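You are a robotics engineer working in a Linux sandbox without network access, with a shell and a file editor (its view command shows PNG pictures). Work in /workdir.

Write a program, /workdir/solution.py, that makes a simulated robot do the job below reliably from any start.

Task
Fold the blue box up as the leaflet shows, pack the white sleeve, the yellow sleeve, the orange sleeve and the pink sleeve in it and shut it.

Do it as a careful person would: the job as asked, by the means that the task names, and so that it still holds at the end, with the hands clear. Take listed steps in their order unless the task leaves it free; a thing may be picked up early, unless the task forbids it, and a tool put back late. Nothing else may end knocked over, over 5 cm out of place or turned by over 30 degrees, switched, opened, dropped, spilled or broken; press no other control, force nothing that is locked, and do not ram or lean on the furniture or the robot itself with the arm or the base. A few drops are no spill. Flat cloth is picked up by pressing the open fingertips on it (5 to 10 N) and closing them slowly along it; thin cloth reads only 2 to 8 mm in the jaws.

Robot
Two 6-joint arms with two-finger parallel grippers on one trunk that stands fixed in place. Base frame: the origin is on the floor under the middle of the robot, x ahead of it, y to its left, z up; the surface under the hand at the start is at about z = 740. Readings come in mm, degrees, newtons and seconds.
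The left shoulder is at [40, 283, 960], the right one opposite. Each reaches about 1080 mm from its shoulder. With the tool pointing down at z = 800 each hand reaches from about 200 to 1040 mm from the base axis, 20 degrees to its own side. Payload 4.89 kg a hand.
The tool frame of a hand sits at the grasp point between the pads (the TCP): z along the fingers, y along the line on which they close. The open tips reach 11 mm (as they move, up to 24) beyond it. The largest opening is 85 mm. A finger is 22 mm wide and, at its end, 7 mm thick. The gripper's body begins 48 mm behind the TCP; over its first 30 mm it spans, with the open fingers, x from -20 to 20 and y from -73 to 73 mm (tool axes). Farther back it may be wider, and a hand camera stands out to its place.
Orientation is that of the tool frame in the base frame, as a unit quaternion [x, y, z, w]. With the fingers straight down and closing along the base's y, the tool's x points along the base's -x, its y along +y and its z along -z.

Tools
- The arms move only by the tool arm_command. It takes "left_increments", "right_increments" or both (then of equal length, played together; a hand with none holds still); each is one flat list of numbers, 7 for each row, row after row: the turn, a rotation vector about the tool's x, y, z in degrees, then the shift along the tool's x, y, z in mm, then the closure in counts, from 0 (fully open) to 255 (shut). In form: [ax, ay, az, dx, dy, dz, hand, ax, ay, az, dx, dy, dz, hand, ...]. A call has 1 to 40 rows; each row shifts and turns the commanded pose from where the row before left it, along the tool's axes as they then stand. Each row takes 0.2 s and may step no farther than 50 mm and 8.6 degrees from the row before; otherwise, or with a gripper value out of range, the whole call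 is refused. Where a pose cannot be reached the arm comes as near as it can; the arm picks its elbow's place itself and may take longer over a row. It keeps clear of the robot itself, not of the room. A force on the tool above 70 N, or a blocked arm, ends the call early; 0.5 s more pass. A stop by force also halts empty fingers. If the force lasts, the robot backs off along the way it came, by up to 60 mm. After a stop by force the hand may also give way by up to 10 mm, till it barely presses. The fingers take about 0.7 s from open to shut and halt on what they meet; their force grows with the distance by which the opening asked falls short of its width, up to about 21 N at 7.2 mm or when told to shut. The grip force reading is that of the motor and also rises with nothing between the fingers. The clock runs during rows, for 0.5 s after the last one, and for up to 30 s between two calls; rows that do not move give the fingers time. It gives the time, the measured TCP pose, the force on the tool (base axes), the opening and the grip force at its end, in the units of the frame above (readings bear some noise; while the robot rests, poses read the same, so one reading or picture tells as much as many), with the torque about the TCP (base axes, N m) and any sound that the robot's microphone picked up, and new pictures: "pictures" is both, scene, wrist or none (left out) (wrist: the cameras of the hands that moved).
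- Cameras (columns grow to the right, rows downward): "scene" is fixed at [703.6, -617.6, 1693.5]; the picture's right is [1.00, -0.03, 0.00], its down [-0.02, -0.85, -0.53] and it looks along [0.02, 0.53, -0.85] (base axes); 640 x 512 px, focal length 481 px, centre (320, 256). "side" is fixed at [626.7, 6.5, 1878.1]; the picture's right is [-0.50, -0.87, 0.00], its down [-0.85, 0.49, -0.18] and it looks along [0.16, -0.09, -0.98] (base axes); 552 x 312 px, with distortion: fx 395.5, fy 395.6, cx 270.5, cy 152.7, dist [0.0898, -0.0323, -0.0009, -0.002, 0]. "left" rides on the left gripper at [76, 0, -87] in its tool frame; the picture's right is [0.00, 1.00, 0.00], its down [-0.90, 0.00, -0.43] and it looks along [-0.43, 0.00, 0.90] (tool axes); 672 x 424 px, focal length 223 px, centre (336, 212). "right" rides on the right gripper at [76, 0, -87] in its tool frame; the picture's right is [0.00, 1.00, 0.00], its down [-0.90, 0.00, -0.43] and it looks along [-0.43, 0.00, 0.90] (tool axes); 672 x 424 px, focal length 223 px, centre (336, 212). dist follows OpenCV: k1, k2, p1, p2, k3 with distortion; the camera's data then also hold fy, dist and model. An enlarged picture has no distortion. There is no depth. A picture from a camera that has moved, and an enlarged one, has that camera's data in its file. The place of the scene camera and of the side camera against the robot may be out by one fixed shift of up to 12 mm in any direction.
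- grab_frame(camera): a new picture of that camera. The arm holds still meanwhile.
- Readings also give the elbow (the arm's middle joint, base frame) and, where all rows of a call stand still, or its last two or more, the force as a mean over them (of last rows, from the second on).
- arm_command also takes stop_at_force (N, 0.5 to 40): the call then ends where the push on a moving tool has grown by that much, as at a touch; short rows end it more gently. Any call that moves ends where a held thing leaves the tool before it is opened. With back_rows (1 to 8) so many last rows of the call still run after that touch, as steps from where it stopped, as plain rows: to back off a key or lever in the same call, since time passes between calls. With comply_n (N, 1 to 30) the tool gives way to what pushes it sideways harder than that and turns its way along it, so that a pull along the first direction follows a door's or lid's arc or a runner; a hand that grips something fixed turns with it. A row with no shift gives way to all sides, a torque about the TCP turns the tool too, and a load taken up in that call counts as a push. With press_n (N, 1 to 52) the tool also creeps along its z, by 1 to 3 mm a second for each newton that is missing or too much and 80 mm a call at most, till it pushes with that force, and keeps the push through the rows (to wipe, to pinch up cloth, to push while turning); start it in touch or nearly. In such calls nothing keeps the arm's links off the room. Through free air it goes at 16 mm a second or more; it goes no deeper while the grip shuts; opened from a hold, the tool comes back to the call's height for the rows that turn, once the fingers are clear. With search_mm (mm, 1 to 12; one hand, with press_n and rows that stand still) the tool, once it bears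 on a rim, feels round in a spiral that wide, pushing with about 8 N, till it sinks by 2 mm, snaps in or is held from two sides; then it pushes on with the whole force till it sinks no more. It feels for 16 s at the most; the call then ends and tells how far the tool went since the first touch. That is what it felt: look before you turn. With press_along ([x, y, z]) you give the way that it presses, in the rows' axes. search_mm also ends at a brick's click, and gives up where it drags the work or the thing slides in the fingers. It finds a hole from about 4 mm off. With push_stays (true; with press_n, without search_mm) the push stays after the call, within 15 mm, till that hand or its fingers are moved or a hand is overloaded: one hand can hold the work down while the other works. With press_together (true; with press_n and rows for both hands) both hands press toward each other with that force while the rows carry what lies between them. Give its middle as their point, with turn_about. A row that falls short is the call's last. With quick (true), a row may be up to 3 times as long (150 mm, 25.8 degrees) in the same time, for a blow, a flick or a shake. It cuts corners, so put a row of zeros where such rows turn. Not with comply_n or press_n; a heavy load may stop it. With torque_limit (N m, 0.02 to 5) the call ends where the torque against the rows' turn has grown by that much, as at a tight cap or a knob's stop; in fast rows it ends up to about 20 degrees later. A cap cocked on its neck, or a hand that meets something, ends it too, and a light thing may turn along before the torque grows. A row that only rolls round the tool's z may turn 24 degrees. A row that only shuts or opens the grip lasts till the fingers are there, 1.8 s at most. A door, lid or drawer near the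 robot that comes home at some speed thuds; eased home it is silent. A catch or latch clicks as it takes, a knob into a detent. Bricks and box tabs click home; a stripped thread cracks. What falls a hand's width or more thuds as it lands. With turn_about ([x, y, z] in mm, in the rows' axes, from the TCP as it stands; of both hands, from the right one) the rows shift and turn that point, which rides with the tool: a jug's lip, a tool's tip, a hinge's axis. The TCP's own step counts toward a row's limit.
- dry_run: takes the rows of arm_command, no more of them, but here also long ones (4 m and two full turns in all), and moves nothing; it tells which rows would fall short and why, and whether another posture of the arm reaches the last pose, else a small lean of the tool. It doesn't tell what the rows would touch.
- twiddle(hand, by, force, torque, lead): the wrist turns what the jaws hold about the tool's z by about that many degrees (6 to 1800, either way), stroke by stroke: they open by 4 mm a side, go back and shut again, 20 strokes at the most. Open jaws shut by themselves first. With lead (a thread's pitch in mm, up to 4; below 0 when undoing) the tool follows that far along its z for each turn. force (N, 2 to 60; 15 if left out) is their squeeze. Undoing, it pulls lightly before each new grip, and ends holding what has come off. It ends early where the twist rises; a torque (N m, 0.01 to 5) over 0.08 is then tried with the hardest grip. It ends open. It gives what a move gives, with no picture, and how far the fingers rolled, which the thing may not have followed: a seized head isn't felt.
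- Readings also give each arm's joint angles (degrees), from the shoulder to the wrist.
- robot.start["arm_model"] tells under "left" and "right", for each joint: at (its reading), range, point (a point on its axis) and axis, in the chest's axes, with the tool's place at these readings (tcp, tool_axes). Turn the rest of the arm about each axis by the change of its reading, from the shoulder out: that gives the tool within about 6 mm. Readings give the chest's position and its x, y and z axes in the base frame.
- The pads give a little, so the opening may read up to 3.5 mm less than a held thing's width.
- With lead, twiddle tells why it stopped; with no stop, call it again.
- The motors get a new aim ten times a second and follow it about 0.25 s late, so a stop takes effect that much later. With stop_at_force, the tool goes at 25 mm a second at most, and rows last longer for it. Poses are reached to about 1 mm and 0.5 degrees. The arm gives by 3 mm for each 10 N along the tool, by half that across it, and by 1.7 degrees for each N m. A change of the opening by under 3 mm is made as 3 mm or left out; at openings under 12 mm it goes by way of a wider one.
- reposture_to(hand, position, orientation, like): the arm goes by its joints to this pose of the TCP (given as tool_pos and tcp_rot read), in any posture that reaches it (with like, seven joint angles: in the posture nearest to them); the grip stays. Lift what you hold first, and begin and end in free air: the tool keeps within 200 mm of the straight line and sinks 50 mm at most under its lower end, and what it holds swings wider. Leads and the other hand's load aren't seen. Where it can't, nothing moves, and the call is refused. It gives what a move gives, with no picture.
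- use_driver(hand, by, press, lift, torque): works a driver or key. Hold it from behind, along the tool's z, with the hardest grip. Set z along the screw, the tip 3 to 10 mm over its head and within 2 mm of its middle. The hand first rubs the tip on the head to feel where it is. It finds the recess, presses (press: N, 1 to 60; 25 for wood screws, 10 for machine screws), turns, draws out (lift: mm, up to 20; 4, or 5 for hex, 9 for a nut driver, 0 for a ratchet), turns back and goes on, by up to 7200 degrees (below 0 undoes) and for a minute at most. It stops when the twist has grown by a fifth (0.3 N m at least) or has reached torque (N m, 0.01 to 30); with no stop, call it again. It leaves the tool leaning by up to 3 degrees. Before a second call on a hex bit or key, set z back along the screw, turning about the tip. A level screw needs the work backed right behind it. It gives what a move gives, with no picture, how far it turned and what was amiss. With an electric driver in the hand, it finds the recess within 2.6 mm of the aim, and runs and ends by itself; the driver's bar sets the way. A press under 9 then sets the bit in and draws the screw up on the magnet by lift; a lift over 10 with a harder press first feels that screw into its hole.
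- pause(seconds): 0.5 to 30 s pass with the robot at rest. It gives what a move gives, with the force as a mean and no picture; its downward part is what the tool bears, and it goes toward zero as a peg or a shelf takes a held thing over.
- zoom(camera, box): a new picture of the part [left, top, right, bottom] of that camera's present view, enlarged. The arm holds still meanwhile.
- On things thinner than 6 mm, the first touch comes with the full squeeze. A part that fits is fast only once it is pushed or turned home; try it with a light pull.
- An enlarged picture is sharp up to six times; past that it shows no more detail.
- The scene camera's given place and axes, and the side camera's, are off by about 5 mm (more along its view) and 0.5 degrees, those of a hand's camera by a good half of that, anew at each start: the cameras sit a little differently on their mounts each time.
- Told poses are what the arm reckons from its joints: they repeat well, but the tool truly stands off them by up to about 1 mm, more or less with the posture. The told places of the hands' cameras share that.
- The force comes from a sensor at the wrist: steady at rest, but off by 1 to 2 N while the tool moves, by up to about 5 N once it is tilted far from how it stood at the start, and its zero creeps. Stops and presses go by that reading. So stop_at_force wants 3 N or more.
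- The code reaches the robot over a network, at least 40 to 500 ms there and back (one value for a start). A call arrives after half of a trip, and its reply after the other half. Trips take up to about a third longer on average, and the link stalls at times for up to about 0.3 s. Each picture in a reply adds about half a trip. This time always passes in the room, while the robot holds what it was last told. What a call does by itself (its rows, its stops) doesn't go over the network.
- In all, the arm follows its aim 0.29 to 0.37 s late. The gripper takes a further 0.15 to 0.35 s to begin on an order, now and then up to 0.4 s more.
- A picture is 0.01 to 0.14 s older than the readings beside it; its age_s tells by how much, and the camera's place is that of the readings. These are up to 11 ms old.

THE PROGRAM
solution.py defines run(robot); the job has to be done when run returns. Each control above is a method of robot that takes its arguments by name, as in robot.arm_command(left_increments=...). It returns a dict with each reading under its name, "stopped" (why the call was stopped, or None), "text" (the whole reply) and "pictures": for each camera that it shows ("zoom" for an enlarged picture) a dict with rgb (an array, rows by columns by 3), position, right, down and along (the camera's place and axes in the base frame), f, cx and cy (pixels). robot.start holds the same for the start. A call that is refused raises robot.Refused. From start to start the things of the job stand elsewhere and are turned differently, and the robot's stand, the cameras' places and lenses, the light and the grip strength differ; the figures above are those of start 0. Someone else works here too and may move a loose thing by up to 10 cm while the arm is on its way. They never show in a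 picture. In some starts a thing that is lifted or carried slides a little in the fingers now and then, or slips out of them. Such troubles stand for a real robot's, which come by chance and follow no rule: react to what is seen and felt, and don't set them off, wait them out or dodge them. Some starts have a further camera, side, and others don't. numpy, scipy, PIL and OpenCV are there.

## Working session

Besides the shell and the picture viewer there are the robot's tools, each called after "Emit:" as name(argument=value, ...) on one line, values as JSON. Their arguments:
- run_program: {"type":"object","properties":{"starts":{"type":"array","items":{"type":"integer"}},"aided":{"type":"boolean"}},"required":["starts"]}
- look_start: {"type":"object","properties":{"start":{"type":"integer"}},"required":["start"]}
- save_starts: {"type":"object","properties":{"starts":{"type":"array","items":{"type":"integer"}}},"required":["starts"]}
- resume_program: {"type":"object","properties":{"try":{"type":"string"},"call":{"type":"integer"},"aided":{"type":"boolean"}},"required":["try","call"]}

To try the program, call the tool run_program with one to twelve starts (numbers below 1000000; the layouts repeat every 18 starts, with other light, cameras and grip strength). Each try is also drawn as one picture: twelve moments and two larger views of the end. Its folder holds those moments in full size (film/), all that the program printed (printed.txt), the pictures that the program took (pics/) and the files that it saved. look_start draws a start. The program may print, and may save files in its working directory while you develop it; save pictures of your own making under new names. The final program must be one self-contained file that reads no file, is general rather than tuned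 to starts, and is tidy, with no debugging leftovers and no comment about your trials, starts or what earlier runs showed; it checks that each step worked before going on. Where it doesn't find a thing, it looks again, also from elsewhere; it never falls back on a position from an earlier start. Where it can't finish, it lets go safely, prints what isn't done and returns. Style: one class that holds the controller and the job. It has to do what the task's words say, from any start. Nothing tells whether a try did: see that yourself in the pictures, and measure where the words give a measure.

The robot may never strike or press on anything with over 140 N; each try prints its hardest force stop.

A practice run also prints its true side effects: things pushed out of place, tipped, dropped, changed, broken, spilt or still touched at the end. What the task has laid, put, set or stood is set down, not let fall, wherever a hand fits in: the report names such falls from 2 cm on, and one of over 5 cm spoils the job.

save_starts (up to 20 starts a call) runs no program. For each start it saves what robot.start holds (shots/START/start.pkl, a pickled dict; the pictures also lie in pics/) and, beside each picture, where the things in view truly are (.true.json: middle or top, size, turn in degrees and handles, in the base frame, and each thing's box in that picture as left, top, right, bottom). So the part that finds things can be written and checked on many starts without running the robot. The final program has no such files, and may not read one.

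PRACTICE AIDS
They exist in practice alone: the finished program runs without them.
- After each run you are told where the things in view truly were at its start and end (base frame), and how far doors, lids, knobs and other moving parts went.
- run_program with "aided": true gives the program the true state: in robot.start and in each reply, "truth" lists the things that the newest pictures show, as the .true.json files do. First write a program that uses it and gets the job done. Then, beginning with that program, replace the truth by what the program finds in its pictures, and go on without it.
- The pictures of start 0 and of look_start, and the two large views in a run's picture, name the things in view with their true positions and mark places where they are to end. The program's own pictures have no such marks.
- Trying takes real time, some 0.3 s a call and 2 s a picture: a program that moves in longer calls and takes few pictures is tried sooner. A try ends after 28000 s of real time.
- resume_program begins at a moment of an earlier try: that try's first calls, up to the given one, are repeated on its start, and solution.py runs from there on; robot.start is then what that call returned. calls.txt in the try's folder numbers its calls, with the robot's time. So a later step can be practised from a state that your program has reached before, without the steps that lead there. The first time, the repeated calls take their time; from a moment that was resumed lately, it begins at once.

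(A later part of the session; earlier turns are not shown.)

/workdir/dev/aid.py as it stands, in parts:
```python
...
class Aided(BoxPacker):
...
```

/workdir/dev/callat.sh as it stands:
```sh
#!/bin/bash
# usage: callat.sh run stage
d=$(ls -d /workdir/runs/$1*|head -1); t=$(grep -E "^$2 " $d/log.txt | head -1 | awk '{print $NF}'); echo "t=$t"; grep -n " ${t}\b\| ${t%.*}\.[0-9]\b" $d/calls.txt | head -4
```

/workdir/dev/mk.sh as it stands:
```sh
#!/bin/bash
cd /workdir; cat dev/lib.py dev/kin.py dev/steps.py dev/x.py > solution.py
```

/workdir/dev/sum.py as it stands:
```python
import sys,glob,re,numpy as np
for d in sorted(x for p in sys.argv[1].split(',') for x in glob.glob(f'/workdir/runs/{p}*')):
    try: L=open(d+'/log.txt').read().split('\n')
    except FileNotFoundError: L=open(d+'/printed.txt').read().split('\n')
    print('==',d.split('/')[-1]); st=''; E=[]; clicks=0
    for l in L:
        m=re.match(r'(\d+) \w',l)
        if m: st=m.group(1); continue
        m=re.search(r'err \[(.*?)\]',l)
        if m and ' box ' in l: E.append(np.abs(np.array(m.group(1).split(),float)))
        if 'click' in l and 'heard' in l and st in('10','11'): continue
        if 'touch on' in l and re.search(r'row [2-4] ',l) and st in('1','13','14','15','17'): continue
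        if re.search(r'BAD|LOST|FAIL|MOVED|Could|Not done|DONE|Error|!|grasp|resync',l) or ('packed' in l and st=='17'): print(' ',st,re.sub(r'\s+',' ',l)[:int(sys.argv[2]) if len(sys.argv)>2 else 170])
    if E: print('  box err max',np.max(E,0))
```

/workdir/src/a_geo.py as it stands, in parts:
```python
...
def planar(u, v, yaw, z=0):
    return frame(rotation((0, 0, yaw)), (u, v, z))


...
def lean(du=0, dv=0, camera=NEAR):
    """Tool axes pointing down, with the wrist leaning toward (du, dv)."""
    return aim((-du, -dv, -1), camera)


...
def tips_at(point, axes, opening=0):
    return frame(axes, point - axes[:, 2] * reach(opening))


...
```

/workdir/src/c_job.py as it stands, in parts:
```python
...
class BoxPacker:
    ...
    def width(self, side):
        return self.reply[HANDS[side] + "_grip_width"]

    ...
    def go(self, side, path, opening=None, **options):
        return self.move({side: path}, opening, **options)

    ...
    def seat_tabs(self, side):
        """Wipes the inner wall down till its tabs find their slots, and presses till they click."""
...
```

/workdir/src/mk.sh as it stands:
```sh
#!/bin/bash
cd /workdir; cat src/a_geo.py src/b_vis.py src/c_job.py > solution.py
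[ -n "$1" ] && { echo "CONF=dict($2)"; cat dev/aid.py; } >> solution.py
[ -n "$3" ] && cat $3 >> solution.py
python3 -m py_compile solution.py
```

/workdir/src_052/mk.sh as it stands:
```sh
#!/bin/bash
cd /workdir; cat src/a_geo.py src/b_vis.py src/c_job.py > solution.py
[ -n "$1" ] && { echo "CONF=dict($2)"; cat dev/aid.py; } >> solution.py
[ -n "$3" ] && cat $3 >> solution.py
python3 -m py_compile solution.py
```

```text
truly, at the start (base frame, mm): blue box middle [682.0, -28.0, 741.0], turned -140.0 degrees; white sleeve middle [601.0, 242.0, 762.0], turned 55.0 degrees; blue box inside top [685.0, -31.0, 742.0], turned -140.0 degrees; yellow sleeve middle [661.0, 439.0, 762.0], turned 72.0 degrees; orange sleeve middle [590.0, -322.0, 762.0], turned -10.0 degrees; pink sleeve middle [627.0, -528.0, 762.0], turned -110.0 degrees; blue box left front ear middle [724.0, 149.0, 741.0], turned to -0.0 degrees (shut 90.0, open 0.0); blue box front wall middle [612.0, 56.0, 741.0], turned to 0.0 degrees (shut 90.0, open 0.0); blue box right back ear middle [639.0, -205.0, 741.0], turned to 0.0 degrees (shut 90.0, open 0.0); blue box right inner wall middle [521.0, -164.0, 741.0], turned to 0.0 degrees (shut 90.0, open 0.0); blue box right wall top middle [546.0, -142.0, 741.0], turned to 0.0 degrees (shut 90.0, open 0.0); blue box right lid wing middle [726.0, -281.0, 741.0], turned to 0.0 degrees (shut 90.0, open 0.0); blue box right outer wall middle [571.0, -121.0, 741.0], turned to 0.0 degrees (shut 90.0, open 0.0); blue box left outer wall middle [792.0, 65.0, 741.0], turned to 0.0 degrees (shut 90.0, open 0.0); blue box left wall top middle [818.0, 87.0, 741.0], turned to 0.0 degrees (shut 90.0, open 0.0); blue box left inner wall middle [843.0, 108.0, 741.0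], turned to 0.0 degrees (shut 90.0, open 0.0)
truly, at the end (base frame, mm): blue box middle [628.0, 0.0, 741.0], turned -90.0 degrees; white sleeve middle [639.0, 79.0, 764.0], turned 0.0 degrees; blue box inside top [632.0, 0.0, 742.0], turned -90.0 degrees; yellow sleeve middle [639.0, 35.0, 764.0], turned 0.0 degrees; orange sleeve middle [638.0, -9.0, 764.0], turned 0.0 degrees; pink sleeve middle [638.0, -68.0, 764.0], turned -180.0 degrees; blue box left wall top middle [629.0, 111.0, 803.0], turned to 87.8 degrees (shut 90.0, open 0.0); blue box right wall top middle [628.0, -111.0, 803.0], turned to 87.4 degrees (shut 90.0, open 0.0); blue box left lid wing middle [625.0, 105.0, 778.0], turned to 89.0 degrees (shut 90.0, open 0.0); blue box right lid wing middle [624.0, -105.0, 778.0], turned to 89.0 degrees (shut 90.0, open 0.0); blue box left front ear middle [586.0, 111.0, 771.0], turned to 89.7 degrees (shut 90.0, open 0.0); blue box right front ear middle [585.0, -111.0, 771.0], turned to 89.7 degrees (shut 90.0, open 0.0); blue box left outer wall middle [629.0, 114.0, 772.0], turned to 89.6 degrees (shut 90.0, open 0.0); blue box left inner wall middle [629.0, 108.0, 773.0], turned to 91.5 degrees (shut 90.0, open 0.0); blue box right outer wall middle [628.0, -113.0, 772.0], turned to 89.6 degrees (shut 90.0, open 0.0); blue box right inner wall middle [628.0, -108.0, 773.0], turned to 92.0 degrees (shut 90.0, open 0.0)
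truly, parts that move: blue box left front ear turns from 90 (shut) to 0 (open) degrees: -0 at the start, -9 to 159.2 on the way, 89.7 at the end; blue box front wall turns from 90 (shut) to 0 (open) degrees: 0 at the start, 0 to 142.4 on the way, 89.1 at the end; blue box right back ear turns from 90 (shut) to 0 (open) degrees: 0 at the start, -6.7 to 157.3 on the way, 89.7 at the end; blue box right inner wall turns from 90 (shut) to 0 (open) degrees: 0 at the start, -0.6 to 107.4 on the way, 92 at the end; blue box right wall top turns from 90 (shut) to 0 (open) degrees: 0 at the start, -0.4 to 103.1 on the way, 87.4 at the end; blue box right lid wing turns from 90 (shut) to 0 (open) degrees: 0 at the start, 0 to 116.6 on the way, 89 at the end; blue box right outer wall turns from 90 (shut) to 0 (open) degrees: 0 at the start, 0 to 90.4 on the way, 89.6 at the end; blue box left outer wall turns from 90 (shut) to 0 (open) degrees: 0 at the start, -0.1 to 91.2 on the way, 89.6 at the end
DONE 890.2

start 40: the program ran to its end; ended at 1016 s after 470 calls; force stops 0; side effects: none; picture: runs/057_start40/film.png
truly, at the start (base frame, mm): blue box middle [666.0, -45.0, 741.0], turned -60.0 degrees; white sleeve middle [790.0, 300.0, 762.0], turned -41.0 degrees; blue box inside top [670.0, -43.0, 742.0], turned -60.0 degrees; yellow sleeve middle [686.0, 461.0, 762.0], turned -94.0 degrees; orange sleeve middle [564.0, -333.0, 762.0], turned -139.0 degrees; pink sleeve middle [725.0, -434.0, 762.0], turned -94.0 degrees; blue box left back ear middle [686.0, 136.0, 741.0], turned to 0.0 degrees (shut 90.0, open 0.0); blue box left inner wall middle [560.0, 137.0, 741.0], turned to 0.0 degrees (shut 90.0, open 0.0); blue box left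 wall top middle [577.0, 108.0, 741.0], turned to 0.0 degrees (shut 90.0, open 0.0); blue box left outer wall middle [594.0, 80.0, 741.0], turned to 0.0 degrees (shut 90.0, open 0.0); blue box right front ear middle [647.0, -226.0, 741.0], turned to -0.0 degrees (shut 90.0, open 0.0); blue box front wall middle [572.0, -100.0, 741.0], turned to 0.0 degrees (shut 90.0, open 0.0); blue box left lid wing middle [793.0, 178.0, 741.0], turned to 0.0 degrees (shut 90.0, open 0.0); blue box back wall middle [761.0, 10.0, 741.0], turned to -0.0 degrees (shut 90.0, open 0.0); blue box left front ear middle [499.0, 27.0, 741.0], turned to -0.0 degrees (shut 90.0, open 0.0); blue box right outer wall middle [739.0, -170.0, 741.0], turned to 0.0 degrees (shut 90.0, open 0.0)
truly, at the end (base frame, mm): blue box middle [628.0, 1.0, 741.0], turned -89.0 degrees; white sleeve middle [635.0, 81.0, 764.0], turned 1.0 degrees; blue box inside top [632.0, 1.0, 742.0], turned -89.0 degrees; yellow sleeve middle [636.0, 37.0, 764.0], turned 1.0 degrees; orange sleeve middle [633.0, -7.0, 764.0], turned -179.0 degrees; pink sleeve middle [638.0, -67.0, 764.0], turned -179.0 degrees; blue box left wall top middle [627.0, 112.0, 803.0], turned to 87.5 degrees (shut 90.0, open 0.0); blue box right wall top middle [629.0, -110.0, 803.0], turned to 88.6 degrees (shut 90.0, open 0.0); blue box left lid wing middle [623.0, 106.0, 778.0], turned to 89.1 degrees (shut 90.0, open 0.0); blue box right lid wing middle [625.0, -104.0, 778.0], turned to 89.1 degrees (shut 90.0, open 0.0); blue box left front ear middle [583.0, 112.0, 771.0], turned to 89.7 degrees (shut 90.0, open 0.0); blue box right front ear middle [585.0, -110.0, 771.0], turned to 89.7 degrees (shut 90.0, open 0.0); blue box left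 outer wall middle [627.0, 115.0, 772.0], turned to 89.6 degrees (shut 90.0, open 0.0); blue box right outer wall middle [629.0, -112.0, 772.0], turned to 89.6 degrees (shut 90.0, open 0.0); blue box left inner wall middle [627.0, 109.0, 773.0], turned to 91.8 degrees (shut 90.0, open 0.0); blue box right inner wall middle [629.0, -107.0, 773.0], turned to 90.7 degrees (shut 90.0, open 0.0)
truly, parts that move: blue box left back ear turns from 90 (shut) to 0 (open) degrees: 0 at the start, -6.9 to 160.5 on the way, 89.7 at the end; blue box left inner wall turns from 90 (shut) to 0 (open) degrees: 0 at the start, -0.8 to 108.7 on the way, 91.8 at the end; blue box left wall top turns from 90 (shut) to 0 (open) degrees: 0 at the start, -0.3 to 101.5 on the way, 87.5 at the end; blue box left outer wall turns from 90 (shut) to 0 (open) degrees: 0 at the start, -0.1 to 90.4 on the way, 89.6 at the end; blue box right front ear turns from 90 (shut) to 0 (open) degrees: -0 at the start, -9.2 to 157 on the way, 89.7 at the end; blue box front wall turns from 90 (shut) to 0 (open) degrees: 0 at the start, 0 to 142.5 on the way, 89.1 at the end; blue box left lid wing turns from 90 (shut) to 0 (open) degrees: 0 at the start, -0.2 to 116.5 on the way, 89.1 at the end; blue box back wall turns from 90 (shut) to 0 (open) degrees: -0 at the start, -0 to 91.3 on the way, 91.2 at the end
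DONE 1015.2

start 41: the program ran to its end; ended at 992 s after 462 calls; force stops 0; side effects: none; picture: runs/057_start41/film.png
truly, at the start (base frame, mm): blue box middle [604.0, 97.0, 741.0], turned -142.0 degrees; white sleeve middle [547.0, 415.0, 762.0], turned -153.0 degrees; blue box inside top [607.0, 94.0, 742.0], turned -142.0 degrees; yellow sleeve middle [657.0, 568.0, 762.0], turned 117.0 degrees; orange sleeve middle [558.0, -235.0, 762.0], turned -13.0 degrees; pink sleeve middle [578.0, -366.0, 762.0], turned 175.0 degrees; blue box left front ear middle [654.0, 272.0, 741.0], turned to -0.0 degrees (shut 90.0, open 0.0); blue box right back ear middle [555.0, -78.0, 741.0], turned to 0.0 degrees (shut 90.0, open 0.0); blue box right lid wing middle [639.0, -157.0, 741.0], turned to 0.0 degrees (shut 90.0, open 0.0); blue box front wall middle [537.0, 183.0, 741.0], turned to 0.0 degrees (shut 90.0, open 0.0); blue box left outer wall middle [718.0, 186.0, 741.0], turned to 0.0 degrees (shut 90.0, open 0.0); blue box right inner wall middle [438.0, -32.0, 741.0], turned to 0.0 degrees (shut 90.0, open 0.0); blue box left wall top middle [745.0, 206.0, 741.0], turned to 0.0 degrees (shut 90.0, open 0.0); blue box right wall top middle [464.0, -12.0, 741.0], turned to 0.0 degrees (shut 90.0, open 0.0); blue box right outer wall middle [490.0, 8.0, 741.0], turned to 0.0 degrees (shut 90.0, open 0.0); blue box left inner wall middle [771.0, 226.0, 741.0], turned to 0.0 degrees (shut 90.0, open 0.0)
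truly, at the end (base frame, mm): blue box middle [627.0, 7.0, 741.0], turned -90.0 degrees; white sleeve middle [637.0, 86.0, 764.0], turned 180.0 degrees; blue box inside top [631.0, 7.0, 742.0], turned -90.0 degrees; yellow sleeve middle [634.0, 42.0, 764.0], turned 180.0 degrees; orange sleeve middle [637.0, -2.0, 764.0], turned 0.0 degrees; pink sleeve middle [635.0, -60.0, 764.0], turned 180.0 degrees; blue box right wall top middle [627.0, -104.0, 803.0], turned to 89.0 degrees (shut 90.0, open 0.0); blue box left wall top middle [628.0, 118.0, 803.0], turned to 88.3 degrees (shut 90.0, open 0.0); blue box right lid wing middle [623.0, -98.0, 778.0], turned to 89.0 degrees (shut 90.0, open 0.0); blue box left lid wing middle [624.0, 112.0, 778.0], turned to 89.0 degrees (shut 90.0, open 0.0); blue box right front ear middle [583.0, -104.0, 771.0], turned to 89.7 degrees (shut 90.0, open 0.0); blue box left front ear middle [585.0, 118.0, 771.0], turned to 89.7 degrees (shut 90.0, open 0.0); blue box right outer wall middle [627.0, -106.0, 772.0], turned to 89.6 degrees (shut 90.0, open 0.0); blue box left outer wall middle [628.0, 121.0, 772.0], turned to 89.6 degrees (shut 90.0, open 0.0); blue box right inner wall middle [627.0, -101.0, 773.0], turned to 90.4 degrees (shut 90.0, open 0.0); blue box left inner wall middle [628.0, 115.0, 773.0], turned to 91.1 degrees (shut 90.0, open 0.0)
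truly, parts that move: blue box left front ear turns from 90 (shut) to 0 (open) degrees: -0 at the start, -10.8 to 159.1 on the way, 89.7 at the end; blue box right back ear turns from 90 (shut) to 0 (open) degrees: 0 at the start, -6.5 to 156.6 on the way, 89.7 at the end; blue box right lid wing turns from 90 (shut) to 0 (open) degrees: 0 at the start, 0 to 117 on the way, 89 at the end; blue box front wall turns from 90 (shut) to 0 (open) degrees: 0 at the start, 0 to 143.3 on the way, 89.1 at the end; blue box left outer wall turns from 90 (shut) to 0 (open) degrees: 0 at the start, 0 to 90 on the way, 89.6 at the end; blue box right inner wall turns from 90 (shut) to 0 (open) degrees: 0 at the start, -1.3 to 105.3 on the way, 90.4 at the end; blue box left wall top turns from 90 (shut) to 0 (open) degrees: 0 at the start, -0.3 to 101.2 on the way, 88.3 at the end; blue box right wall top turns from 90 (shut) to 0 (open) degrees: 0 at the start, -0.6 to 102.7 on the way, 89 at the end
DONE 991.3

start 44: the program ran to its end; ended at 910 s after 482 calls; force stops 0; side effects: none; picture: runs/057_start44/film.png
truly, at the start (base frame, mm): blue box middle [671.0, 0.0, 741.0], turned -87.0 degrees; white sleeve middle [679.0, 360.0, 762.0], turned -13.0 degrees; blue box inside top [675.0, 0.0, 742.0], turned -87.0 degrees; yellow sleeve middle [693.0, 509.0, 762.0], turned 131.0 degrees; orange sleeve middle [642.0, -288.0, 763.0], turned -95.0 degrees; pink sleeve middle [668.0, -463.0, 762.0], turned 145.0 degrees; blue box left inner wall middle [661.0, 211.0, 741.0], turned to 0.0 degrees (shut 90.0, open 0.0); blue box left wall top middle [663.0, 178.0, 741.0], turned to 0.0 degrees (shut 90.0, open 0.0); blue box left front ear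 middle [556.0, 142.0, 741.0], turned to -0.0 degrees (shut 90.0, open 0.0); blue box left outer wall middle [664.0, 145.0, 741.0], turned to 0.0 degrees (shut 90.0, open 0.0); blue box left back ear middle [772.0, 152.0, 741.0], turned to 0.0 degrees (shut 90.0, open 0.0); blue box right inner wall middle [681.0, -210.0, 741.0], turned to -0.0 degrees (shut 90.0, open 0.0); blue box front wall middle [562.0, -5.0, 741.0], turned to 0.0 degrees (shut 90.0, open 0.0); blue box right wall top middle [679.0, -177.0, 741.0], turned to -0.0 degrees (shut 90.0, open 0.0); blue box right outer wall middle [678.0, -144.0, 741.0], turned to 0.0 degrees (shut 90.0, open 0.0); blue box right front ear middle [570.0, -151.0, 741.0], turned to 0.0 degrees (shut 90.0, open 0.0)
truly, at the end (base frame, mm): blue box middle [625.0, -1.0, 741.0], turned -89.0 degrees; white sleeve middle [632.0, 78.0, 764.0], turned 1.0 degrees; blue box inside top [629.0, -1.0, 742.0], turned -89.0 degrees; yellow sleeve middle [633.0, 34.0, 764.0], turned -179.0 degrees; orange sleeve middle [634.0, -10.0, 764.0], turned -179.0 degrees; pink sleeve middle [636.0, -69.0, 764.0], turned -178.0 degrees; blue box left wall top middle [623.0, 110.0, 803.0], turned to 87.6 degrees (shut 90.0, open 0.0); blue box right wall top middle [627.0, -112.0, 803.0], turned to 87.1 degrees (shut 90.0, open 0.0); blue box left lid wing middle [619.0, 104.0, 778.0], turned to 89.1 degrees (shut 90.0, open 0.0); blue box right lid wing middle [623.0, -107.0, 778.0], turned to 89.1 degrees (shut 90.0, open 0.0); blue box left front ear middle [579.0, 109.0, 771.0], turned to 89.7 degrees (shut 90.0, open 0.0); blue box right front ear middle [584.0, -113.0, 771.0], turned to 89.7 degrees (shut 90.0, open 0.0); blue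 box left outer wall middle [623.0, 112.0, 772.0], turned to 89.6 degrees (shut 90.0, open 0.0); blue box right outer wall middle [627.0, -115.0, 772.0], turned to 89.6 degrees (shut 90.0, open 0.0); blue box left inner wall middle [623.0, 107.0, 773.0], turned to 91.8 degrees (shut 90.0, open 0.0); blue box right inner wall middle [627.0, -109.0, 773.0], turned to 92.3 degrees (shut 90.0, open 0.0)
truly, parts that move: blue box left inner wall turns from 90 (shut) to 0 (open) degrees: 0 at the start, 0 to 107.7 on the way, 91.8 at the end; blue box left wall top turns from 90 (shut) to 0 (open) degrees: 0 at the start, -0.3 to 102.5 on the way, 87.6 at the end; blue box left front ear turns from 90 (shut) to 0 (open) degrees: -0 at the start, -8.7 to 159.4 on the way, 89.7 at the end; blue box left outer wall turns from 90 (shut) to 0 (open) degrees: 0 at the start, -0.1 to 90.3 on the way, 89.6 at the end; blue box left back ear turns from 90 (shut) to 0 (open) degrees: 0 at the start, -6.6 to 160.5 on the way, 89.7 at the end; blue box right inner wall turns from 90 (shut) to 0 (open) degrees: -0 at the start, -0.4 to 107.8 on the way, 92.3 at the end; blue box front wall turns from 90 (shut) to 0 (open) degrees: 0 at the start, 0 to 142.3 on the way, 89.1 at the end; blue box right wall top turns from 90 (shut) to 0 (open) degrees: -0 at the start, -0.5 to 100.5 on the way, 87.1 at the end
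DONE 909.9
```

```bash
cd /workdir; cp -r src src_057; python3 dev/sum.py 057 150
```

```text
== 057_start29
  1  [28] grasp True [-5. 0. 20.1] 2 true [-1.5 -0.3 14.5] 0 BAD
  1  [35] grasp True [-10.2 0. 25. ] 4 true [-1.8 -0.2 14.9] 0 BAD
  1  [43] grasp True [-15.4 0. 28.6] 6 true [-1. 0.4 14.7] 4 BAD
  1  [49] grasp True [-19.8 0. 32.2] 10 true [-1. -0.3 14.9] 6 BAD
  1  [69] grasp none 35.6
  1  [76] MOVED white [745. 211. 762.] [800. 263. 762.]
  1  [102] ! stopped in row 5 (left hand): touch on the row's line, as far along as the tool got
  10 Could not roll the left wall in: the inner wall does not close on the outer one.
  10  [520] resync [6.9 0.8] [-0.2 0.3 0.4]
  10  [520] box [ 0. 470. 0.] err [-3.1 -4.6 0.3] outL ?65 topL 54+18 innL 49-49 BAD
  13  [687] grasp True [-3. 0. 23.1] 2 true [-1.7 0.1 20.6] 0 
  14  [717] grasp True [-2. 0. 24.1] 2 true [-1.5 0.8 20.7] 0 
  14  [720] grasp True [-2. 0. 24.1] 2 true [-1.4 -0.1 20.6] 0 BAD
  14  [731] grasp True [-2. 0. 24.1] 2 true [-1.4 0.6 20.6] 2 BAD
  14  [736] grasp True [-2. 0. 24.1] 2 true [-2. -0. 20.2] 2 BAD
  17  [862] packed w [-82. 4. 0.] [-80. 6. 0.] y [-36. 4. -0.] [-36. 6. 0.] o [8. 4. 0.] [8. 8. 0.] p [66. 7. 0.] [67. 11. 0.]
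  21 DONE 978.5
  box err max [3.1 4.6 0.9]
== 057_start31
  1  [49] ! stopped in row 5 (right hand): touch on the row's line, as far along as the tool got
  1  [91] ! stopped in row 5 (left hand): touch on the row's line, as far along as the tool got
  12  [618] box [ 0. 619. 0.] err [ 0. 4.2 -0.1] BAD
  17  [864] packed w [-82. 7. -0.] [-83. 9. -0.] y [-38. 8. -0.] [-39. 12. -0.] o [6. 4. 0.] [ 5. 7. -0.] p [68. 6. 0.] [68. 9. 1.]
  18  [896] box [ 1. 625. 1.] err [ 0.7 4.2 -0.4] winL 61+4 BAD
  21 DONE 1000.2
  box err max [1.6 4.2 0.7]
== 057_start33
  1  [30] grasp none 36.4
  1  [38] MOVED white [703. 259. 762.] [785. 308. 762.]
  1  [63] ! stopped in row 5 (left hand): touch on the row's line, as far along as the tool got
  10 Could not roll the left wall in: the inner wall does not close on the outer one.
  10  [489] resync [6.2 0.1] [ 0.7 0.6 -0.7]
  10  [489] box [ 3. 571. 1.] err [-1.6 -4.9 -0.5] outL ?50 topL 56+34 innL 47-47 BAD
  15  [748] grasp True [ 0. 0. 20.1] 0 true [-3.6 0.4 20. ] 0 BAD
  17  [857] packed w [-81. 7. 0.] [-79. 9. -0.] y [-35. 7. -1.] [-35. 10. -0.] o [ 9. 8. -0.] [ 9. 11. -0.] p [67. 6. 0.] [68. 9. 1.]
  21 DONE 982.3
  box err max [2.2 4.9 0.7]
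== 057_start34
  1  [32] grasp True [ 3.2 0. 33.3] -2 true [ 0.5 0.4 36. ] 0 
  1  [39] grasp True [-0.6 0. 37.5] 0 true [-1. -0.2 36.2] 2 
  1  [66] grasp True [-5. 0. 18.1] 2 true [-2.6 0.1 14.5] 0 BAD
  1  [69] grasp True [-0.9 0. 15.3] 0 true [-2.2 0.6 14.5] 2 
  1  [88] grasp True [-4. 0. 17.1] 2 true [-3.6 0.3 14.2] 0 
  1  [92] grasp True [ 0.5 0. 36.5] 0 true [-2.4 0.1 36.7] 0 
  1  [98] grasp True [-3.5 0. 40.5] 2 true [-2.6 -0.7 36.1] 0 BAD
  1  [101] grasp True [-3.5 0. 40.5] 2 true [-2.9 0. 36.7] 2 BAD
  14  [643] grasp True [-4. 0. 24.1] 2 true [-2.4 1. 20.7] 0 
  14  [650] grasp True [ 0.1 0. 20.3] 0 true [-2.3 -0.2 20.1] 2 
  17  [788] packed w [-82. 7. 0.] [-82. 10. 0.] y [-36. 7. -1.] [-38. 10. 0.] o [ 7. 6. -0.] [6. 9. 0.] p [70. 7. -0.] [70. 10. 0.]
  21 DONE 905.8
  box err max [2.3 3.2 0.8]
== 057_start35
  1  [32] grasp True [-3. 0. 17.1] 2 true [-1.7 -0.1 14.5] 0 
  1  [36] grasp True [ 0.1 0. 14.2] 0 true [-1.2 0.1 13.9] 2 
  1  [41] ! stopped in row 5 (right hand): touch on the row's line, as far along as the tool got
  1  [72] ! stopped in row 5 (left hand): touch on the row's line, as far along as the tool got
  10 Could not roll the left wall in: the fingers slipped off the ears.
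  10  [421] resync [7.1 0.7] [ 0.9 -0.8 -0.5]
  10 Could not roll the left wall in: the inner wall does not close on the outer one.
  10  [477] resync [10.8 1.7] [ 0.5 -0.4 -0.9]
  10  [477] box [ 2. 575. 2.] err [0.4 0.2 0. ] outL ?49 topL 55+34 innL 47-47 BAD
  15  [731] grasp True [-3. 0. 23.1] 2 true [-1.1 0.4 20.8] 0 
  15  [736] grasp True [ 1.1 0. 20.3] 0 true [-1.1 -0.1 20.4] 2 
  17  [821] packed w [-81. 7. -1.] [-79. 8. -0.] y [-35. 6. -1.] [-35. 9. -0.] o [ 8. 10. -1.] [ 9. 11. -0.] p [67. 7. -1.] [68. 9. 1.]
  18  [827] box [ 1. 620. 0.] err [0.7 4.1 0.1] BAD
  21 DONE 939.0
  box err max [2.7 4.1 0.8]
== 057_start36
  1  [60] grasp True [-5. 0. 18.1] 2 true [-1.2 -1.2 13.7] 0 BAD
  1  [63] grasp True [-8.1 0. 21. ] 4 true [-1.6 -0.9 13.9] 0 BAD
  1  [70] grasp True [-8.1 0. 21. ] 4 true [-2.1 -0.6 13.6] 4 BAD
  1  [77] grasp True [-8.1 0. 21. ] 4 true [-1.8 -1. 13.9] 4 BAD
  10 Could not roll the left wall in: the inner wall does not close on the outer one.
  10  [498] resync [3.7 0.4] [1. 0.2 0.3]
  10  [498] resync [7. 0.8] [-0.8 0.6 -0.1]
  10  [498] box [ 0. 572. 1.] err [-2. -5.1 -0.1] outL ?50 topL 53+37 innL 51-51 BAD
  11 Could not roll the right wall in: the inner wall does not close on the outer one.
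  11  [624] resync [6.6 0.5] [0.4 0.3 0.4]
  11  [624] box [ -2. 577. 3.] err [-0.4 5.1 -0.4] outR ?48 topR 56+34 innR 56-56 BAD
  14  [774] grasp True [-4. 0. 23.1] 2 true [-2.2 -1.1 19.5] 0 BAD
  14  [780] grasp True [-0.9 0. 20.2] 0 true [-1.6 -0.7 20.7] 2 
  15  [828] grasp True [ 1. 0. 26.1] -2 true [-1.9 0.2 26.8] 1 
  17  [914] packed w [-83. 7. -0.] [-82. 8. 1.] y [-38. 8. -1.] [-38. 9. 1.] o [ 5. 8. -3.] [ 6. 10. 1.] p [66. 10. -0.] [67. 9. 1.]
  21 DONE 1034.4
  box err max [3.5 5.1 0.9]
== 057_start37
  1  [47] ! stopped in row 5 (left hand): touch on the row's line, as far along as the tool got
  12  [559] box [ 0. 617. -0.] err [-0. 4.5 0.1] BAD
  17  [752] grasp none 35.9
  17  [760] MOVED pink [ 686. -513. 762.] [ 765. -564. 762.]
  17  [808] packed w [-84. 10. 0.] [-82. 10. 1.] y [-38. 11. -0.] [-38. 9. 1.] o [2. 8. 0.] [6. 8. 1.] p [68. 8. 0.] [70. 9. 1.]
  18  [815] box [ 4. 618. 0.] err [0. 4.9 0. ] BAD
  18  [838] box [ 5. 625. 1.] err [0.2 4.2 0.4] winL 61-6 BAD
  19  [843] box [ 5. 624. 1.] err [ 0.2 4.2 -0.1] winL 61-6 BAD
  19  [866] box [ 5. 628. 1.] err [-0.1 5.1 -0.2] winL 61-6 winR 61+4 BAD
  20  [897] box [ 5. 628. 0.] err [0.1 4.3 0.1] flap 78+2 winL 61-6 BAD
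  21 DONE 937.0
  box err max [3.  5.1 0.8]
== 057_start38
  1  [40] grasp True [-3. 0. 18.1] 2 true [-0.9 -0.7 15.2] 0 
  14  [624] MOVED yellow [652. 505. 762.] [719. 500. 762.]
  17  [793] packed w [-80. 8. -1.] [-78. 8. -0.] y [-35. 7. -1.] [-34. 9. -0.] o [ 8. 4. -1.] [10. 6. -0.] p [67. 7. 0.] [70. 11. 1.]
  18  [800] box [ 0. 620. 0.] err [-0.3 4.3 0.1] BAD
  18  [823] box [ 1. 626. 1.] err [-0. 4.1 -0.1] winL 61+2 BAD
  21 DONE 919.4
  box err max [1.8 4.3 0.7]
== 057_start39
  1  [40] ! stopped in row 5 (right hand): touch on the row's line, as far along as the tool got
  1  [71] ! stopped in row 5 (left hand): touch on the row's line, as far along as the tool got
  11  [478] ! stopped in row 7 (left hand): touch on the row's line, as far along as the tool got
  11 Could not roll the right wall in: something is in the way of the fingers.
  11  [492] box [ 4. 520. 3.] err [ 0.3 4.2 -0.7] outR ?34 topR 49+0 BAD
  12  [572] box [ 0. 618. 0.] err [ 0.4 4.7 -0.1] BAD
  17  [774] packed w [-81. 10. -0.] [-79. 11. -0.] y [-36. 8. -1.] [-35. 10. -0.] o [ 8. 7. -1.] [ 9. 9. -0.] p [66. 8. -1.] [68. 10. 1.]
  18  [780] box [ -1. 618. 0.] err [0.4 5. 0.1] BAD
  18  [801] box [ -0. 623. 1.] err [ 0.6 4.3 -0.4] winL 61+1 BAD
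  19  [805] box [ -0. 623. 1.] err [ 0.9 4.1 -0.4] BAD
  19  [826] box [ 0. 629. -0.] err [ 0.1 4.8 -0.2] winR 61+5 BAD
  20  [854] box [ 0. 629. -0.] err [ 0.3 4.8 -0.1] flap 78+2 winR 61+5 BAD
  21 DONE 890.2
  box err max [1.7 5.  0.8]
== 057_start40
  1  [48] ! stopped in row 5 (right hand): touch on the row's line, as far along as the tool got
  1  [81] ! stopped in row 5 (left hand): touch on the row's line, as far along as the tool got
  14  [689] MOVED yellow [686. 461. 762.] [643. 519. 762.]
  15  [770] grasp True [-3. 0. 23.1] 2 true [-1.4 0.3 20.1] 0 
  17  [882] packed w [-82. 6. 0.] [-80. 8. 0.] y [-36. 7. -1.] [-36. 9. 0.] o [5. 3. 2.] [8. 5. 0.] p [66. 7. 0.] [68. 10. 0.]
  18  [889] box [ -1. 619. 1.] err [-0.8 4.2 0.1] BAD
  18  [913] box [ -0. 626. 2.] err [-0.4 4.4 -0.4] winL 61+5 BAD
  21 DONE 1015.2
  box err max [1.8 4.4 0.8]
== 057_start41
  1  [49] ! stopped in row 5 (right hand): touch on the row's line, as far along as the tool got
  1  [76] grasp True [-0.8 0. 32.5] 2 true [-3.6 0.6 31.8] 0 
  1  [86] ! stopped in row 5 (right hand): touch on the row's line, as far along as the tool got
  13  [640] grasp True [-4. 0. 23.1] 2 true [-1.8 -0.5 19.7] 0 
  13  [644] grasp True [-0.9 0. 20.2] 0 true [-1.7 -0.2 19.4] 0 
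  14  [683] resync [3.4 0.5] [0.6 0.5 0.5]
  14  [696] grasp True [-3. 0. 23.1] 2 true [-2.1 1.5 19.8] 0 
  14  [716] grasp True [-3. 0. 23.1] 2 true [-2.1 -0.9 19.6] 2 BAD
  15  [750] grasp True [ 0. 0. 20.1] 0 true [-3.7 0.6 21.4] 0 BAD
  15  [757] grasp True [ 0. 0. 20.1] 0 true [-3.8 0.4 21.2] 0 BAD
  15  [770] grasp True [ 0. 0. 20.1] 0 true [-3.5 0.4 21.1] 0 BAD
  17  [859] packed w [-81. 7. -0.] [-79. 8. -0.] y [-35. 4. -1.] [-35. 6. -0.] o [ 8. 7. -0.] [ 9. 10. -0.] p [65. 6. 0.] [67. 8. -0.]
  21 DONE 991.3
  box err max [2.2 2.6 1. ]
== 057_start44
  1  [34] grasp True [-4. 0. 16.1] 2 true [-0.9 -0.5 12.8] 1 
  10 Could not roll the left wall in: the inner wall does not close on the outer one.
  10  [430] resync [7.4 0.8] [ 0. -0.8 -0.3]
  10  [430] box [ -2. 520. 0.] err [-1.3 -3. -0.1] outL ?51 topL 57+31 innL 43-43 BAD
  14  [628] ! stopped in row 4 (left hand): LEFT
  14 Could not pack the yellow sleeve: a move was stopped: stopped in row 4 (left hand): LEFT.
  17  [794] packed w [-80. 7. -1.] [-79. 9. 0.] y [-34. 6. -1.] [-35. 10. 0.] o [9. 6. 0.] [9. 9. 0.] p [67. 6. 0.] [68. 10. 1.]
  21 DONE 909.9
  box err max [1.6 4.  0.8]
```

```bash
cd /workdir && dev/callat.sh 057_start44 10; src/mk.sh aid "fix=0,last=10,once=1,trace=-1,at=(10,)"
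```

```text
t=373.1
180:180 373.1 s pause
181:181 373.2 s grab_frame
```

Emit:
resume_program(try="057_start44", call=181, aided=true)

```text
start 44: the program ran to its end; ended at 419 s after 35 calls; force stops 0; side effects: dozen box right front ear is still touched; dozen box right back ear is still touched; dozen box left side is still touched; dozen box left inner is still touched; picture: runs/058_start44/film.png
truly, at the start (base frame, mm): blue box middle [671.0, 0.0, 741.0], turned -87.0 degrees; white sleeve middle [679.0, 360.0, 762.0], turned -13.0 degrees; blue box inside top [675.0, 0.0, 742.0], turned -87.0 degrees; yellow sleeve middle [693.0, 509.0, 762.0], turned 131.0 degrees; orange sleeve middle [642.0, -288.0, 763.0], turned -95.0 degrees; pink sleeve middle [668.0, -463.0, 762.0], turned 145.0 degrees; blue box left inner wall middle [661.0, 211.0, 741.0], turned to 0.0 degrees (shut 90.0, open 0.0); blue box left wall top middle [663.0, 178.0, 741.0], turned to 0.0 degrees (shut 90.0, open 0.0); blue box left front ear middle [556.0, 142.0, 741.0], turned to -0.0 degrees (shut 90.0, open 0.0); blue box left outer wall middle [664.0, 145.0, 741.0], turned to 0.0 degrees (shut 90.0, open 0.0); blue box left back ear middle [772.0, 152.0, 741.0], turned to 0.0 degrees (shut 90.0, open 0.0); blue box right inner wall middle [681.0, -210.0, 741.0], turned to -0.0 degrees (shut 90.0, open 0.0); blue box front wall middle [562.0, -5.0, 741.0], turned to 0.0 degrees (shut 90.0, open 0.0); blue box right wall top middle [679.0, -177.0, 741.0], turned to -0.0 degrees (shut 90.0, open 0.0); blue box right outer wall middle [678.0, -144.0, 741.0], turned to 0.0 degrees (shut 90.0, open 0.0); blue box right front ear middle [570.0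, -151.0, 741.0], turned to 0.0 degrees (shut 90.0, open 0.0)
truly, at the end (base frame, mm): blue box middle [521.0, 2.0, 741.0], turned -90.0 degrees; white sleeve middle [679.0, 360.0, 762.0], turned -13.0 degrees; blue box inside top [525.0, 2.0, 742.0], turned -90.0 degrees; yellow sleeve middle [693.0, 509.0, 762.0], turned 131.0 degrees; orange sleeve middle [734.0, -334.0, 762.0], turned -150.0 degrees; pink sleeve middle [668.0, -463.0, 762.0], turned 145.0 degrees; blue box left wall top middle [520.0, 113.0, 803.0], turned to 81.6 degrees (shut 90.0, open 0.0); blue box left inner wall middle [520.0, 106.0, 774.0], turned to 89.6 degrees (shut 90.0, open 0.0); blue box left outer wall middle [520.0, 115.0, 772.0], turned to 89.3 degrees (shut 90.0, open 0.0); blue box left front ear middle [478.0, 112.0, 770.0], turned to 89.7 degrees (shut 90.0, open 0.0); blue box left back ear middle [562.0, 113.0, 770.0], turned to 89.7 degrees (shut 90.0, open 0.0); blue box right back ear middle [567.0, -94.0, 770.0], turned to 114.1 degrees (shut 90.0, open 0.0); blue box right front ear middle [477.0, -96.0, 770.0], turned to 111.8 degrees (shut 90.0, open 0.0); blue box right outer wall middle [522.0, -137.0, 759.0], turned to 36.4 degrees (shut 90.0, open 0.0); blue box right wall top middle [522.0, -162.0, 780.0], turned to 48.2 degrees (shut 90.0, open 0.0); blue box right inner wall middle [522.0, -164.0, 813.0], turned to 1.1 degrees (shut 90.0, open 0.0)
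truly, parts that move: blue box left inner wall turns from 90 (shut) to 0 (open) degrees: 0 at the start, 0 to 89.6 on the way, 89.6 at the end; blue box left wall top turns from 90 (shut) to 0 (open) degrees: 0 at the start, -0.3 to 101.4 on the way, 81.6 at the end; blue box left front ear turns from 90 (shut) to 0 (open) degrees: -0 at the start, -8.7 to 159.4 on the way, 89.7 at the end; blue box left outer wall turns from 90 (shut) to 0 (open) degrees: 0 at the start, -0.1 to 89.9 on the way, 89.3 at the end; blue box left back ear turns from 90 (shut) to 0 (open) degrees: 0 at the start, -6.6 to 160.5 on the way, 89.7 at the end; blue box right inner wall turns from 90 (shut) to 0 (open) degrees: -0 at the start, -0.4 to 9.2 on the way, 1.1 at the end; blue box front wall turns from 90 (shut) to 0 (open) degrees: 0 at the start, 0 to 142.3 on the way, 91.3 at the end; blue box right wall top turns from 90 (shut) to 0 (open) degrees: -0 at the start, -0.5 to 92.2 on the way, 48.2 at the end
             ~~~~^^^^^^^^  File "solution.py", line 1204, in roll_side_wall    self.seat_tabs(side)    ~~~~~~~~~~~~~~^^^^^^  File "solution.py", line 1219, in seat_tabs    raise RuntimeError("the inner wall does not close on the outer one")RuntimeError: the inner wall does not close on the outer one
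```

```bash
cd /workdir && cut -c1-200 runs/058*/log.txt | sed 's/  */ /g'
```

```text
state from /workdir/runs/057_start44/state.pkl stage 10
10 roll the left wall in 373.2
 [376] lift_off:724 l lid 9 beL 86 feL 86 inn 1 bac 63 fro 72 out 35 top 48 | d [-0.3 -0.3 0.4] tip [-46.2 4.5 131.4] w 50.0 F [-0. 0. -0.] H [ 1. -0. -1.]
 [376] lift_off:724 l lid 9 beL 86 feL 86 inn 1 bac 63 fro 72 out 35 top 48 | d [-0.3 -0.3 0.4] tip [-46.2 4.5 131.4] w 50.0 F [-0. 0. -0.] H [ 1. -0. -1.]
 [379] hold_ears:750 r beR 85 feR 84 lid 9 beL 86 feL 86 inn 1 | d [-0.2 -0. -0.1] tip [112.8 7.8 85.8] w 85.2 F [ 0. -1. 1.] H [-0. 0. -0.]
 [382] hold_ears:751 r beR 116 feR 114 lid 9 bac 84 fro 84 | d [-0.1 -0.2 0.3] tip [84.1 0.2 57.3] w 88.1 F [ 0. -1. 5.] H [-0. 0. -0.]
 [384] bear_down:716 r beR 116 feR 115 lid 4 bac 89 fro 90 | d [-0.1 -0.2 0.3] tip [83.2 1. 51.6] w 88.7 F [ 0. -2. 10.] H [ 0. 0. -0.]
 [387] lean_lid_:1158 l beR 117 feR 115 bac 90 fro 91 lid -0 | d [-0.1 -0.2 0.3] tip [-69.9 18.5 179.6] w 0.0 F [ 1. -2. -1.] H [ 1. -4. 14.]
 [390] lean_lid_:1159 l beR 116 feR 114 lid -27 bac 91 fro 91 | d [-0.1 0.1 0.2] tip [-69.2 128.9 183. ] w 0.0 F [ 1. -3. 0.] H [ 0. -1. 14.]
 [392] lean_lid_:1160 l beR 116 feR 114 bac 91 fro 91 lid -11 | d [-0.1 0.1 0.2] tip [-70.1 18.4 178.5] w 0.0 F [ 1. -2. -1.] H [ 1. -1. 14.]
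 [396] look:836 l beR 117 feR 115 bac 91 fro 91 lid -11 | d [-0.1 0.2 0.4] tip [-162.7 -9.3 218.4] w 0.0 F [ 1. -0. -1.] H [ 0. -1. 14.]
 [397] box [ 0. 521. 0.] err [0. 2. 0.3] outL ?33 feR 115-28 beR 117-30 
 [402] roll_side:1194 l beR 117 feR 115 top 48 inn 1 out 34 bac 91 fro 91 | d [-0.1 -2. -0.3] tip [-214.5 -0. 32. ] w 68.3 F [ 1. -2. 2.] H [ 0. -1. 15.]
 [405] roll_side:1195 l top 70 inn 4 out 78 beR 117 feR 115 feL 90 beL 90 | d [-0.1 -1.8 -0.3] tip [-105.4 0.6 58.4] w 68.3 F [ 2. -1. -0.] H [ 0. -1. 14.]
 [408] roll_side:1197 l top 60 inn 3 out 86 beR 117 feR 115 feL 90 beL 90 | d [-0.1 -1.8 -0.3] tip [-100. 0.7 64.2] w 51.2 F [ 2. -1. -2.] H [ 0. -1. 14.]
 [413] roll_side:1199 l inn 62 out 90 top 101 beL 90 feL 90 beR 117 feR 115 | d [ 0.2 -1.8 -0.3] tip [-104. 0.9 13.6] w 20.7 F [-0. 1. 4.] H [ 1. -2. 17.]
 [416] roll_side:1201 l inn 83 out 89 top 86 beL 90 feL 90 beR 114 feR 112 | d [-2.1 -1.8 -0.3] tip [-106.4 1.2 13.4] w 16.0 F [4. 0. 7.] H [-1. 0. 16.]
 [417] seat_tabs:1216 l top 86 inn 79 out 89 beL 90 feL 90 beR 114 feR 112 | d [-2.1 -1.8 -0.3] tip [-108. 0.8 24.2] w 20.1 F [ 1. 1. -1.] H [-2. 1. 14.]
 [419] seat_tabs:1217 l top 82 inn 90 out 89 feL 90 beL 90 beR 114 feR 112 | d [-2.1 -1.8 -0.3] tip [-108.4 0.6 24.1] w 12.8 F [-3. -0. -2.] H [-1. 0. 16.]
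t s.attempt(*S[s.stage]): break ~~~~~~~~~^^^^^^^^^^^^^ File "solution.py", line 1601, in attempt if CONF.get('once'): a[0](*a[1:]); return True 
```

```bash
cd /workdir && tail -12 runs/058_start44/calls.txt; cat > dev/x2.py <<'EOF'

def run(robot):
    s=Aided(robot); s.stage=10; side=-1; s.box=planar(0.2,523,0.3); s.holder=1
    s.opening[side]=s.width(side)
    def at(z,l): return tips_at((111*side,0,z),lean(l*side))
    s.go(side,at(8,0),20)
    s.go(side,at(8,0),0,wait=4)
    s.go(side,at(10,0.08),0,turn=2,wait=1)
    s.go(side,at(12,0.16),0,turn=2,wait=1)
    s.go(side,at(12,0),0,turn=2,wait=1)
    s.seat_tabs(side)
    _print('ok')
EOF
src/mk.sh aid "state=('057_start44',10),trace=-1,fix=0" dev/x2.py
```

```text
205 405.4 s arm_command
206 405.5 s grab_frame
207 407.6 s arm_command
208 407.7 s grab_frame
209 413.1 s arm_command
210 413.1 s grab_frame
211 415.5 s arm_command
212 415.6 s grab_frame
213 416.9 s arm_command
214 417.0 s grab_frame
215 419.1 s arm_command
216 419.2 s grab_frame
```

Emit:
resume_program(try="058_start44", call=210, aided=true)

```text
start 44: the program ran to its end; ended at 441 s after 29 calls; force stops 0; side effects: dozen box right front ear is still touched; dozen box right back ear is still touched; picture: runs/059_start44/film.png
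truly, at the start (base frame, mm): blue box middle [671.0, 0.0, 741.0], turned -87.0 degrees; white sleeve middle [679.0, 360.0, 762.0], turned -13.0 degrees; blue box inside top [675.0, 0.0, 742.0], turned -87.0 degrees; yellow sleeve middle [693.0, 509.0, 762.0], turned 131.0 degrees; orange sleeve middle [642.0, -288.0, 763.0], turned -95.0 degrees; pink sleeve middle [668.0, -463.0, 762.0], turned 145.0 degrees; blue box left inner wall middle [661.0, 211.0, 741.0], turned to 0.0 degrees (shut 90.0, open 0.0); blue box left wall top middle [663.0, 178.0, 741.0], turned to 0.0 degrees (shut 90.0, open 0.0); blue box left front ear middle [556.0, 142.0, 741.0], turned to -0.0 degrees (shut 90.0, open 0.0); blue box left outer wall middle [664.0, 145.0, 741.0], turned to 0.0 degrees (shut 90.0, open 0.0); blue box left back ear middle [772.0, 152.0, 741.0], turned to 0.0 degrees (shut 90.0, open 0.0); blue box right inner wall middle [681.0, -210.0, 741.0], turned to -0.0 degrees (shut 90.0, open 0.0); blue box front wall middle [562.0, -5.0, 741.0], turned to 0.0 degrees (shut 90.0, open 0.0); blue box right wall top middle [679.0, -177.0, 741.0], turned to -0.0 degrees (shut 90.0, open 0.0); blue box right outer wall middle [678.0, -144.0, 741.0], turned to 0.0 degrees (shut 90.0, open 0.0); blue box right front ear middle [570.0, -151.0, 741.0], turned to 0.0 degrees (shut 90.0, open 0.0)
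truly, at the end (base frame, mm): blue box middle [521.0, 0.0, 741.0], turned -89.0 degrees; white sleeve middle [679.0, 360.0, 762.0], turned -13.0 degrees; blue box inside top [525.0, 0.0, 742.0], turned -89.0 degrees; yellow sleeve middle [693.0, 509.0, 762.0], turned 131.0 degrees; orange sleeve middle [734.0, -334.0, 762.0], turned -150.0 degrees; pink sleeve middle [668.0, -463.0, 762.0], turned 145.0 degrees; blue box left wall top middle [520.0, 111.0, 803.0], turned to 90.2 degrees (shut 90.0, open 0.0); blue box right back ear middle [567.0, -95.0, 770.0], turned to 114.7 degrees (shut 90.0, open 0.0); blue box right front ear middle [477.0, -97.0, 770.0], turned to 112.1 degrees (shut 90.0, open 0.0); blue box right outer wall middle [522.0, -138.0, 759.0], turned to 36.0 degrees (shut 90.0, open 0.0); blue box left inner wall middle [520.0, 109.0, 772.0], turned to 90.1 degrees (shut 90.0, open 0.0); blue box left outer wall middle [520.0, 114.0, 772.0], turned to 90.2 degrees (shut 90.0, open 0.0); blue box right wall top middle [523.0, -163.0, 780.0], turned to 48.0 degrees (shut 90.0, open 0.0); blue box right inner wall middle [523.0, -166.0, 813.0], turned to 1.0 degrees (shut 90.0, open 0.0); blue box left back ear middle [562.0, 112.0, 770.0], turned to 89.8 degrees (shut 90.0, open 0.0); blue box left front ear middle [478.0, 111.0, 770.0], turned to 89.8 degrees (shut 90.0, open 0.0)
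truly, parts that move: blue box left inner wall turns from 90 (shut) to 0 (open) degrees: 0 at the start, 0 to 107.8 on the way, 90.1 at the end; blue box left wall top turns from 90 (shut) to 0 (open) degrees: 0 at the start, 0 to 101.4 on the way, 90.2 at the end; blue box left front ear turns from 90 (shut) to 0 (open) degrees: -0 at the start, -0 to 89.8 on the way, 89.8 at the end; blue box left outer wall turns from 90 (shut) to 0 (open) degrees: 0 at the start, 0 to 90.2 on the way, 90.2 at the end; blue box left back ear turns from 90 (shut) to 0 (open) degrees: 0 at the start, 0 to 89.8 on the way, 89.8 at the end; blue box right inner wall turns from 90 (shut) to 0 (open) degrees: -0 at the start, -0 to 1.1 on the way, 1 at the end; blue box front wall turns from 90 (shut) to 0 (open) degrees: 0 at the start, 0 to 91.3 on the way, 91.3 at the end; blue box right wall top turns from 90 (shut) to 0 (open) degrees: -0 at the start, -0 to 48.2 on the way, 48 at the end
ok
```

```bash
cd /workdir && cut -c1-200 runs/059*/log.txt | sed -E 's/  */ /g; s/(be|fe)[LR] [0-9]+ //g'
```

```text
 [414] run:1630 l inn 62 out 90 top 101 | d [-3.9 -1.3 -0. ] tip [-103.9 1.6 10.6] w 21.2 F [10. -0. 12.] H [-1. -0. 14.]
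 [416] run:1631 l inn 80 out 89 top 89 | d [-4.2 -1.3 -0. ] tip [-105.7 1.6 10.2] w 17.2 F [ 4. -1. 10.] H [-1. 0. 15.]
 [418] run:1632 l out 90 inn 104 top 73 | d [-3.9 -1.3 -0. ] tip [-109.6 1.6 10.1] w 9.2 F [-5. -0. 5.] H [ 0. -0. 16.]
 [420] run:1633 l out 90 inn 108 top 72 | d [-3.5 -1.6 -0. ] tip [-109.1 1.5 10.3] w 11.2 F [-1. -0. -1.] H [-0. -0. 16.]
 [423] run:1634 l inn 106 out 90 top 74 | d [-1.5 -2. 0.2] tip [-111. 1.6 9.8] w 6.5 F [-7. -1. 1.] H [ 2. -0. 16.]
 [424] seat_tabs:1216 l inn 105 out 90 top 74 | d [-1.2 -2. 0.2] tip [-109.8 2.2 22.5] w 20.4 F [-0. 0. -2.] H [ 1. 1. 14.]
 [426] seat_tabs:1217 l inn 106 out 90 top 74 | d [-1.2 -2. 0.2] tip [-111.1 1.8 22.5] w 6.5 F [-3. -1. -1.] H [ 2. 1. 14.]
 [430] seat_tabs:1220 l out 90 inn 101 top 79 | d [-0.5 -2. 0.2] tip [-111.1 3.3 4.5] w 6.5 F [-5. -0. 11.] H [ 0. 0. 16.]
 [431] seat_tabs:1221 l out 90 inn 100 top 79 | d [-0.5 -2. 0.2] tip [-110.7 2.3 6.5] w 24.0 F [-1. 1. -1.] H [ 0. -0. 16.]
 [432] seat_tabs:1222 l top 79 inn 100 out 90 | d [-0.5 -2. 0.2] tip [-110.2 2.1 78.3] w 24.0 F [-1. 1. -1.] H [ 0. 0. 15.]
 [434] seat_tabs:1224 l top 80 inn 100 out 90 | d [-0.5 -2. 0.2] tip [-110.9 2.4 79.2] w 0.0 F [-1. 1. -1.] H [ 0. -0. 16.]
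 [436] seat_tabs:1225 l top 88 inn 92 out 90 | d [-0.5 -2. 0.2] tip [-110.3 1.7 63.5] w 0.0 F [-2. -2. 8.] H [ 0. 0. 16.]
 [438] ! heard: click, click
 [438] bear_down:716 l top 90 inn 90 out 90 | d [-0.5 -2. 0.2] tip [-110.1 1.8 63.1] w 0.0 F [-2. -7. 23.] H [ 0. 1. 15.]
 [439] lift_off:724 l top 90 inn 90 out 90 | d [-0.5 -2. 0.2] tip [-110.4 1.5 80. ] w 0.0 F [-0. 1. -1.] H [ 1. -0. 15.]
```

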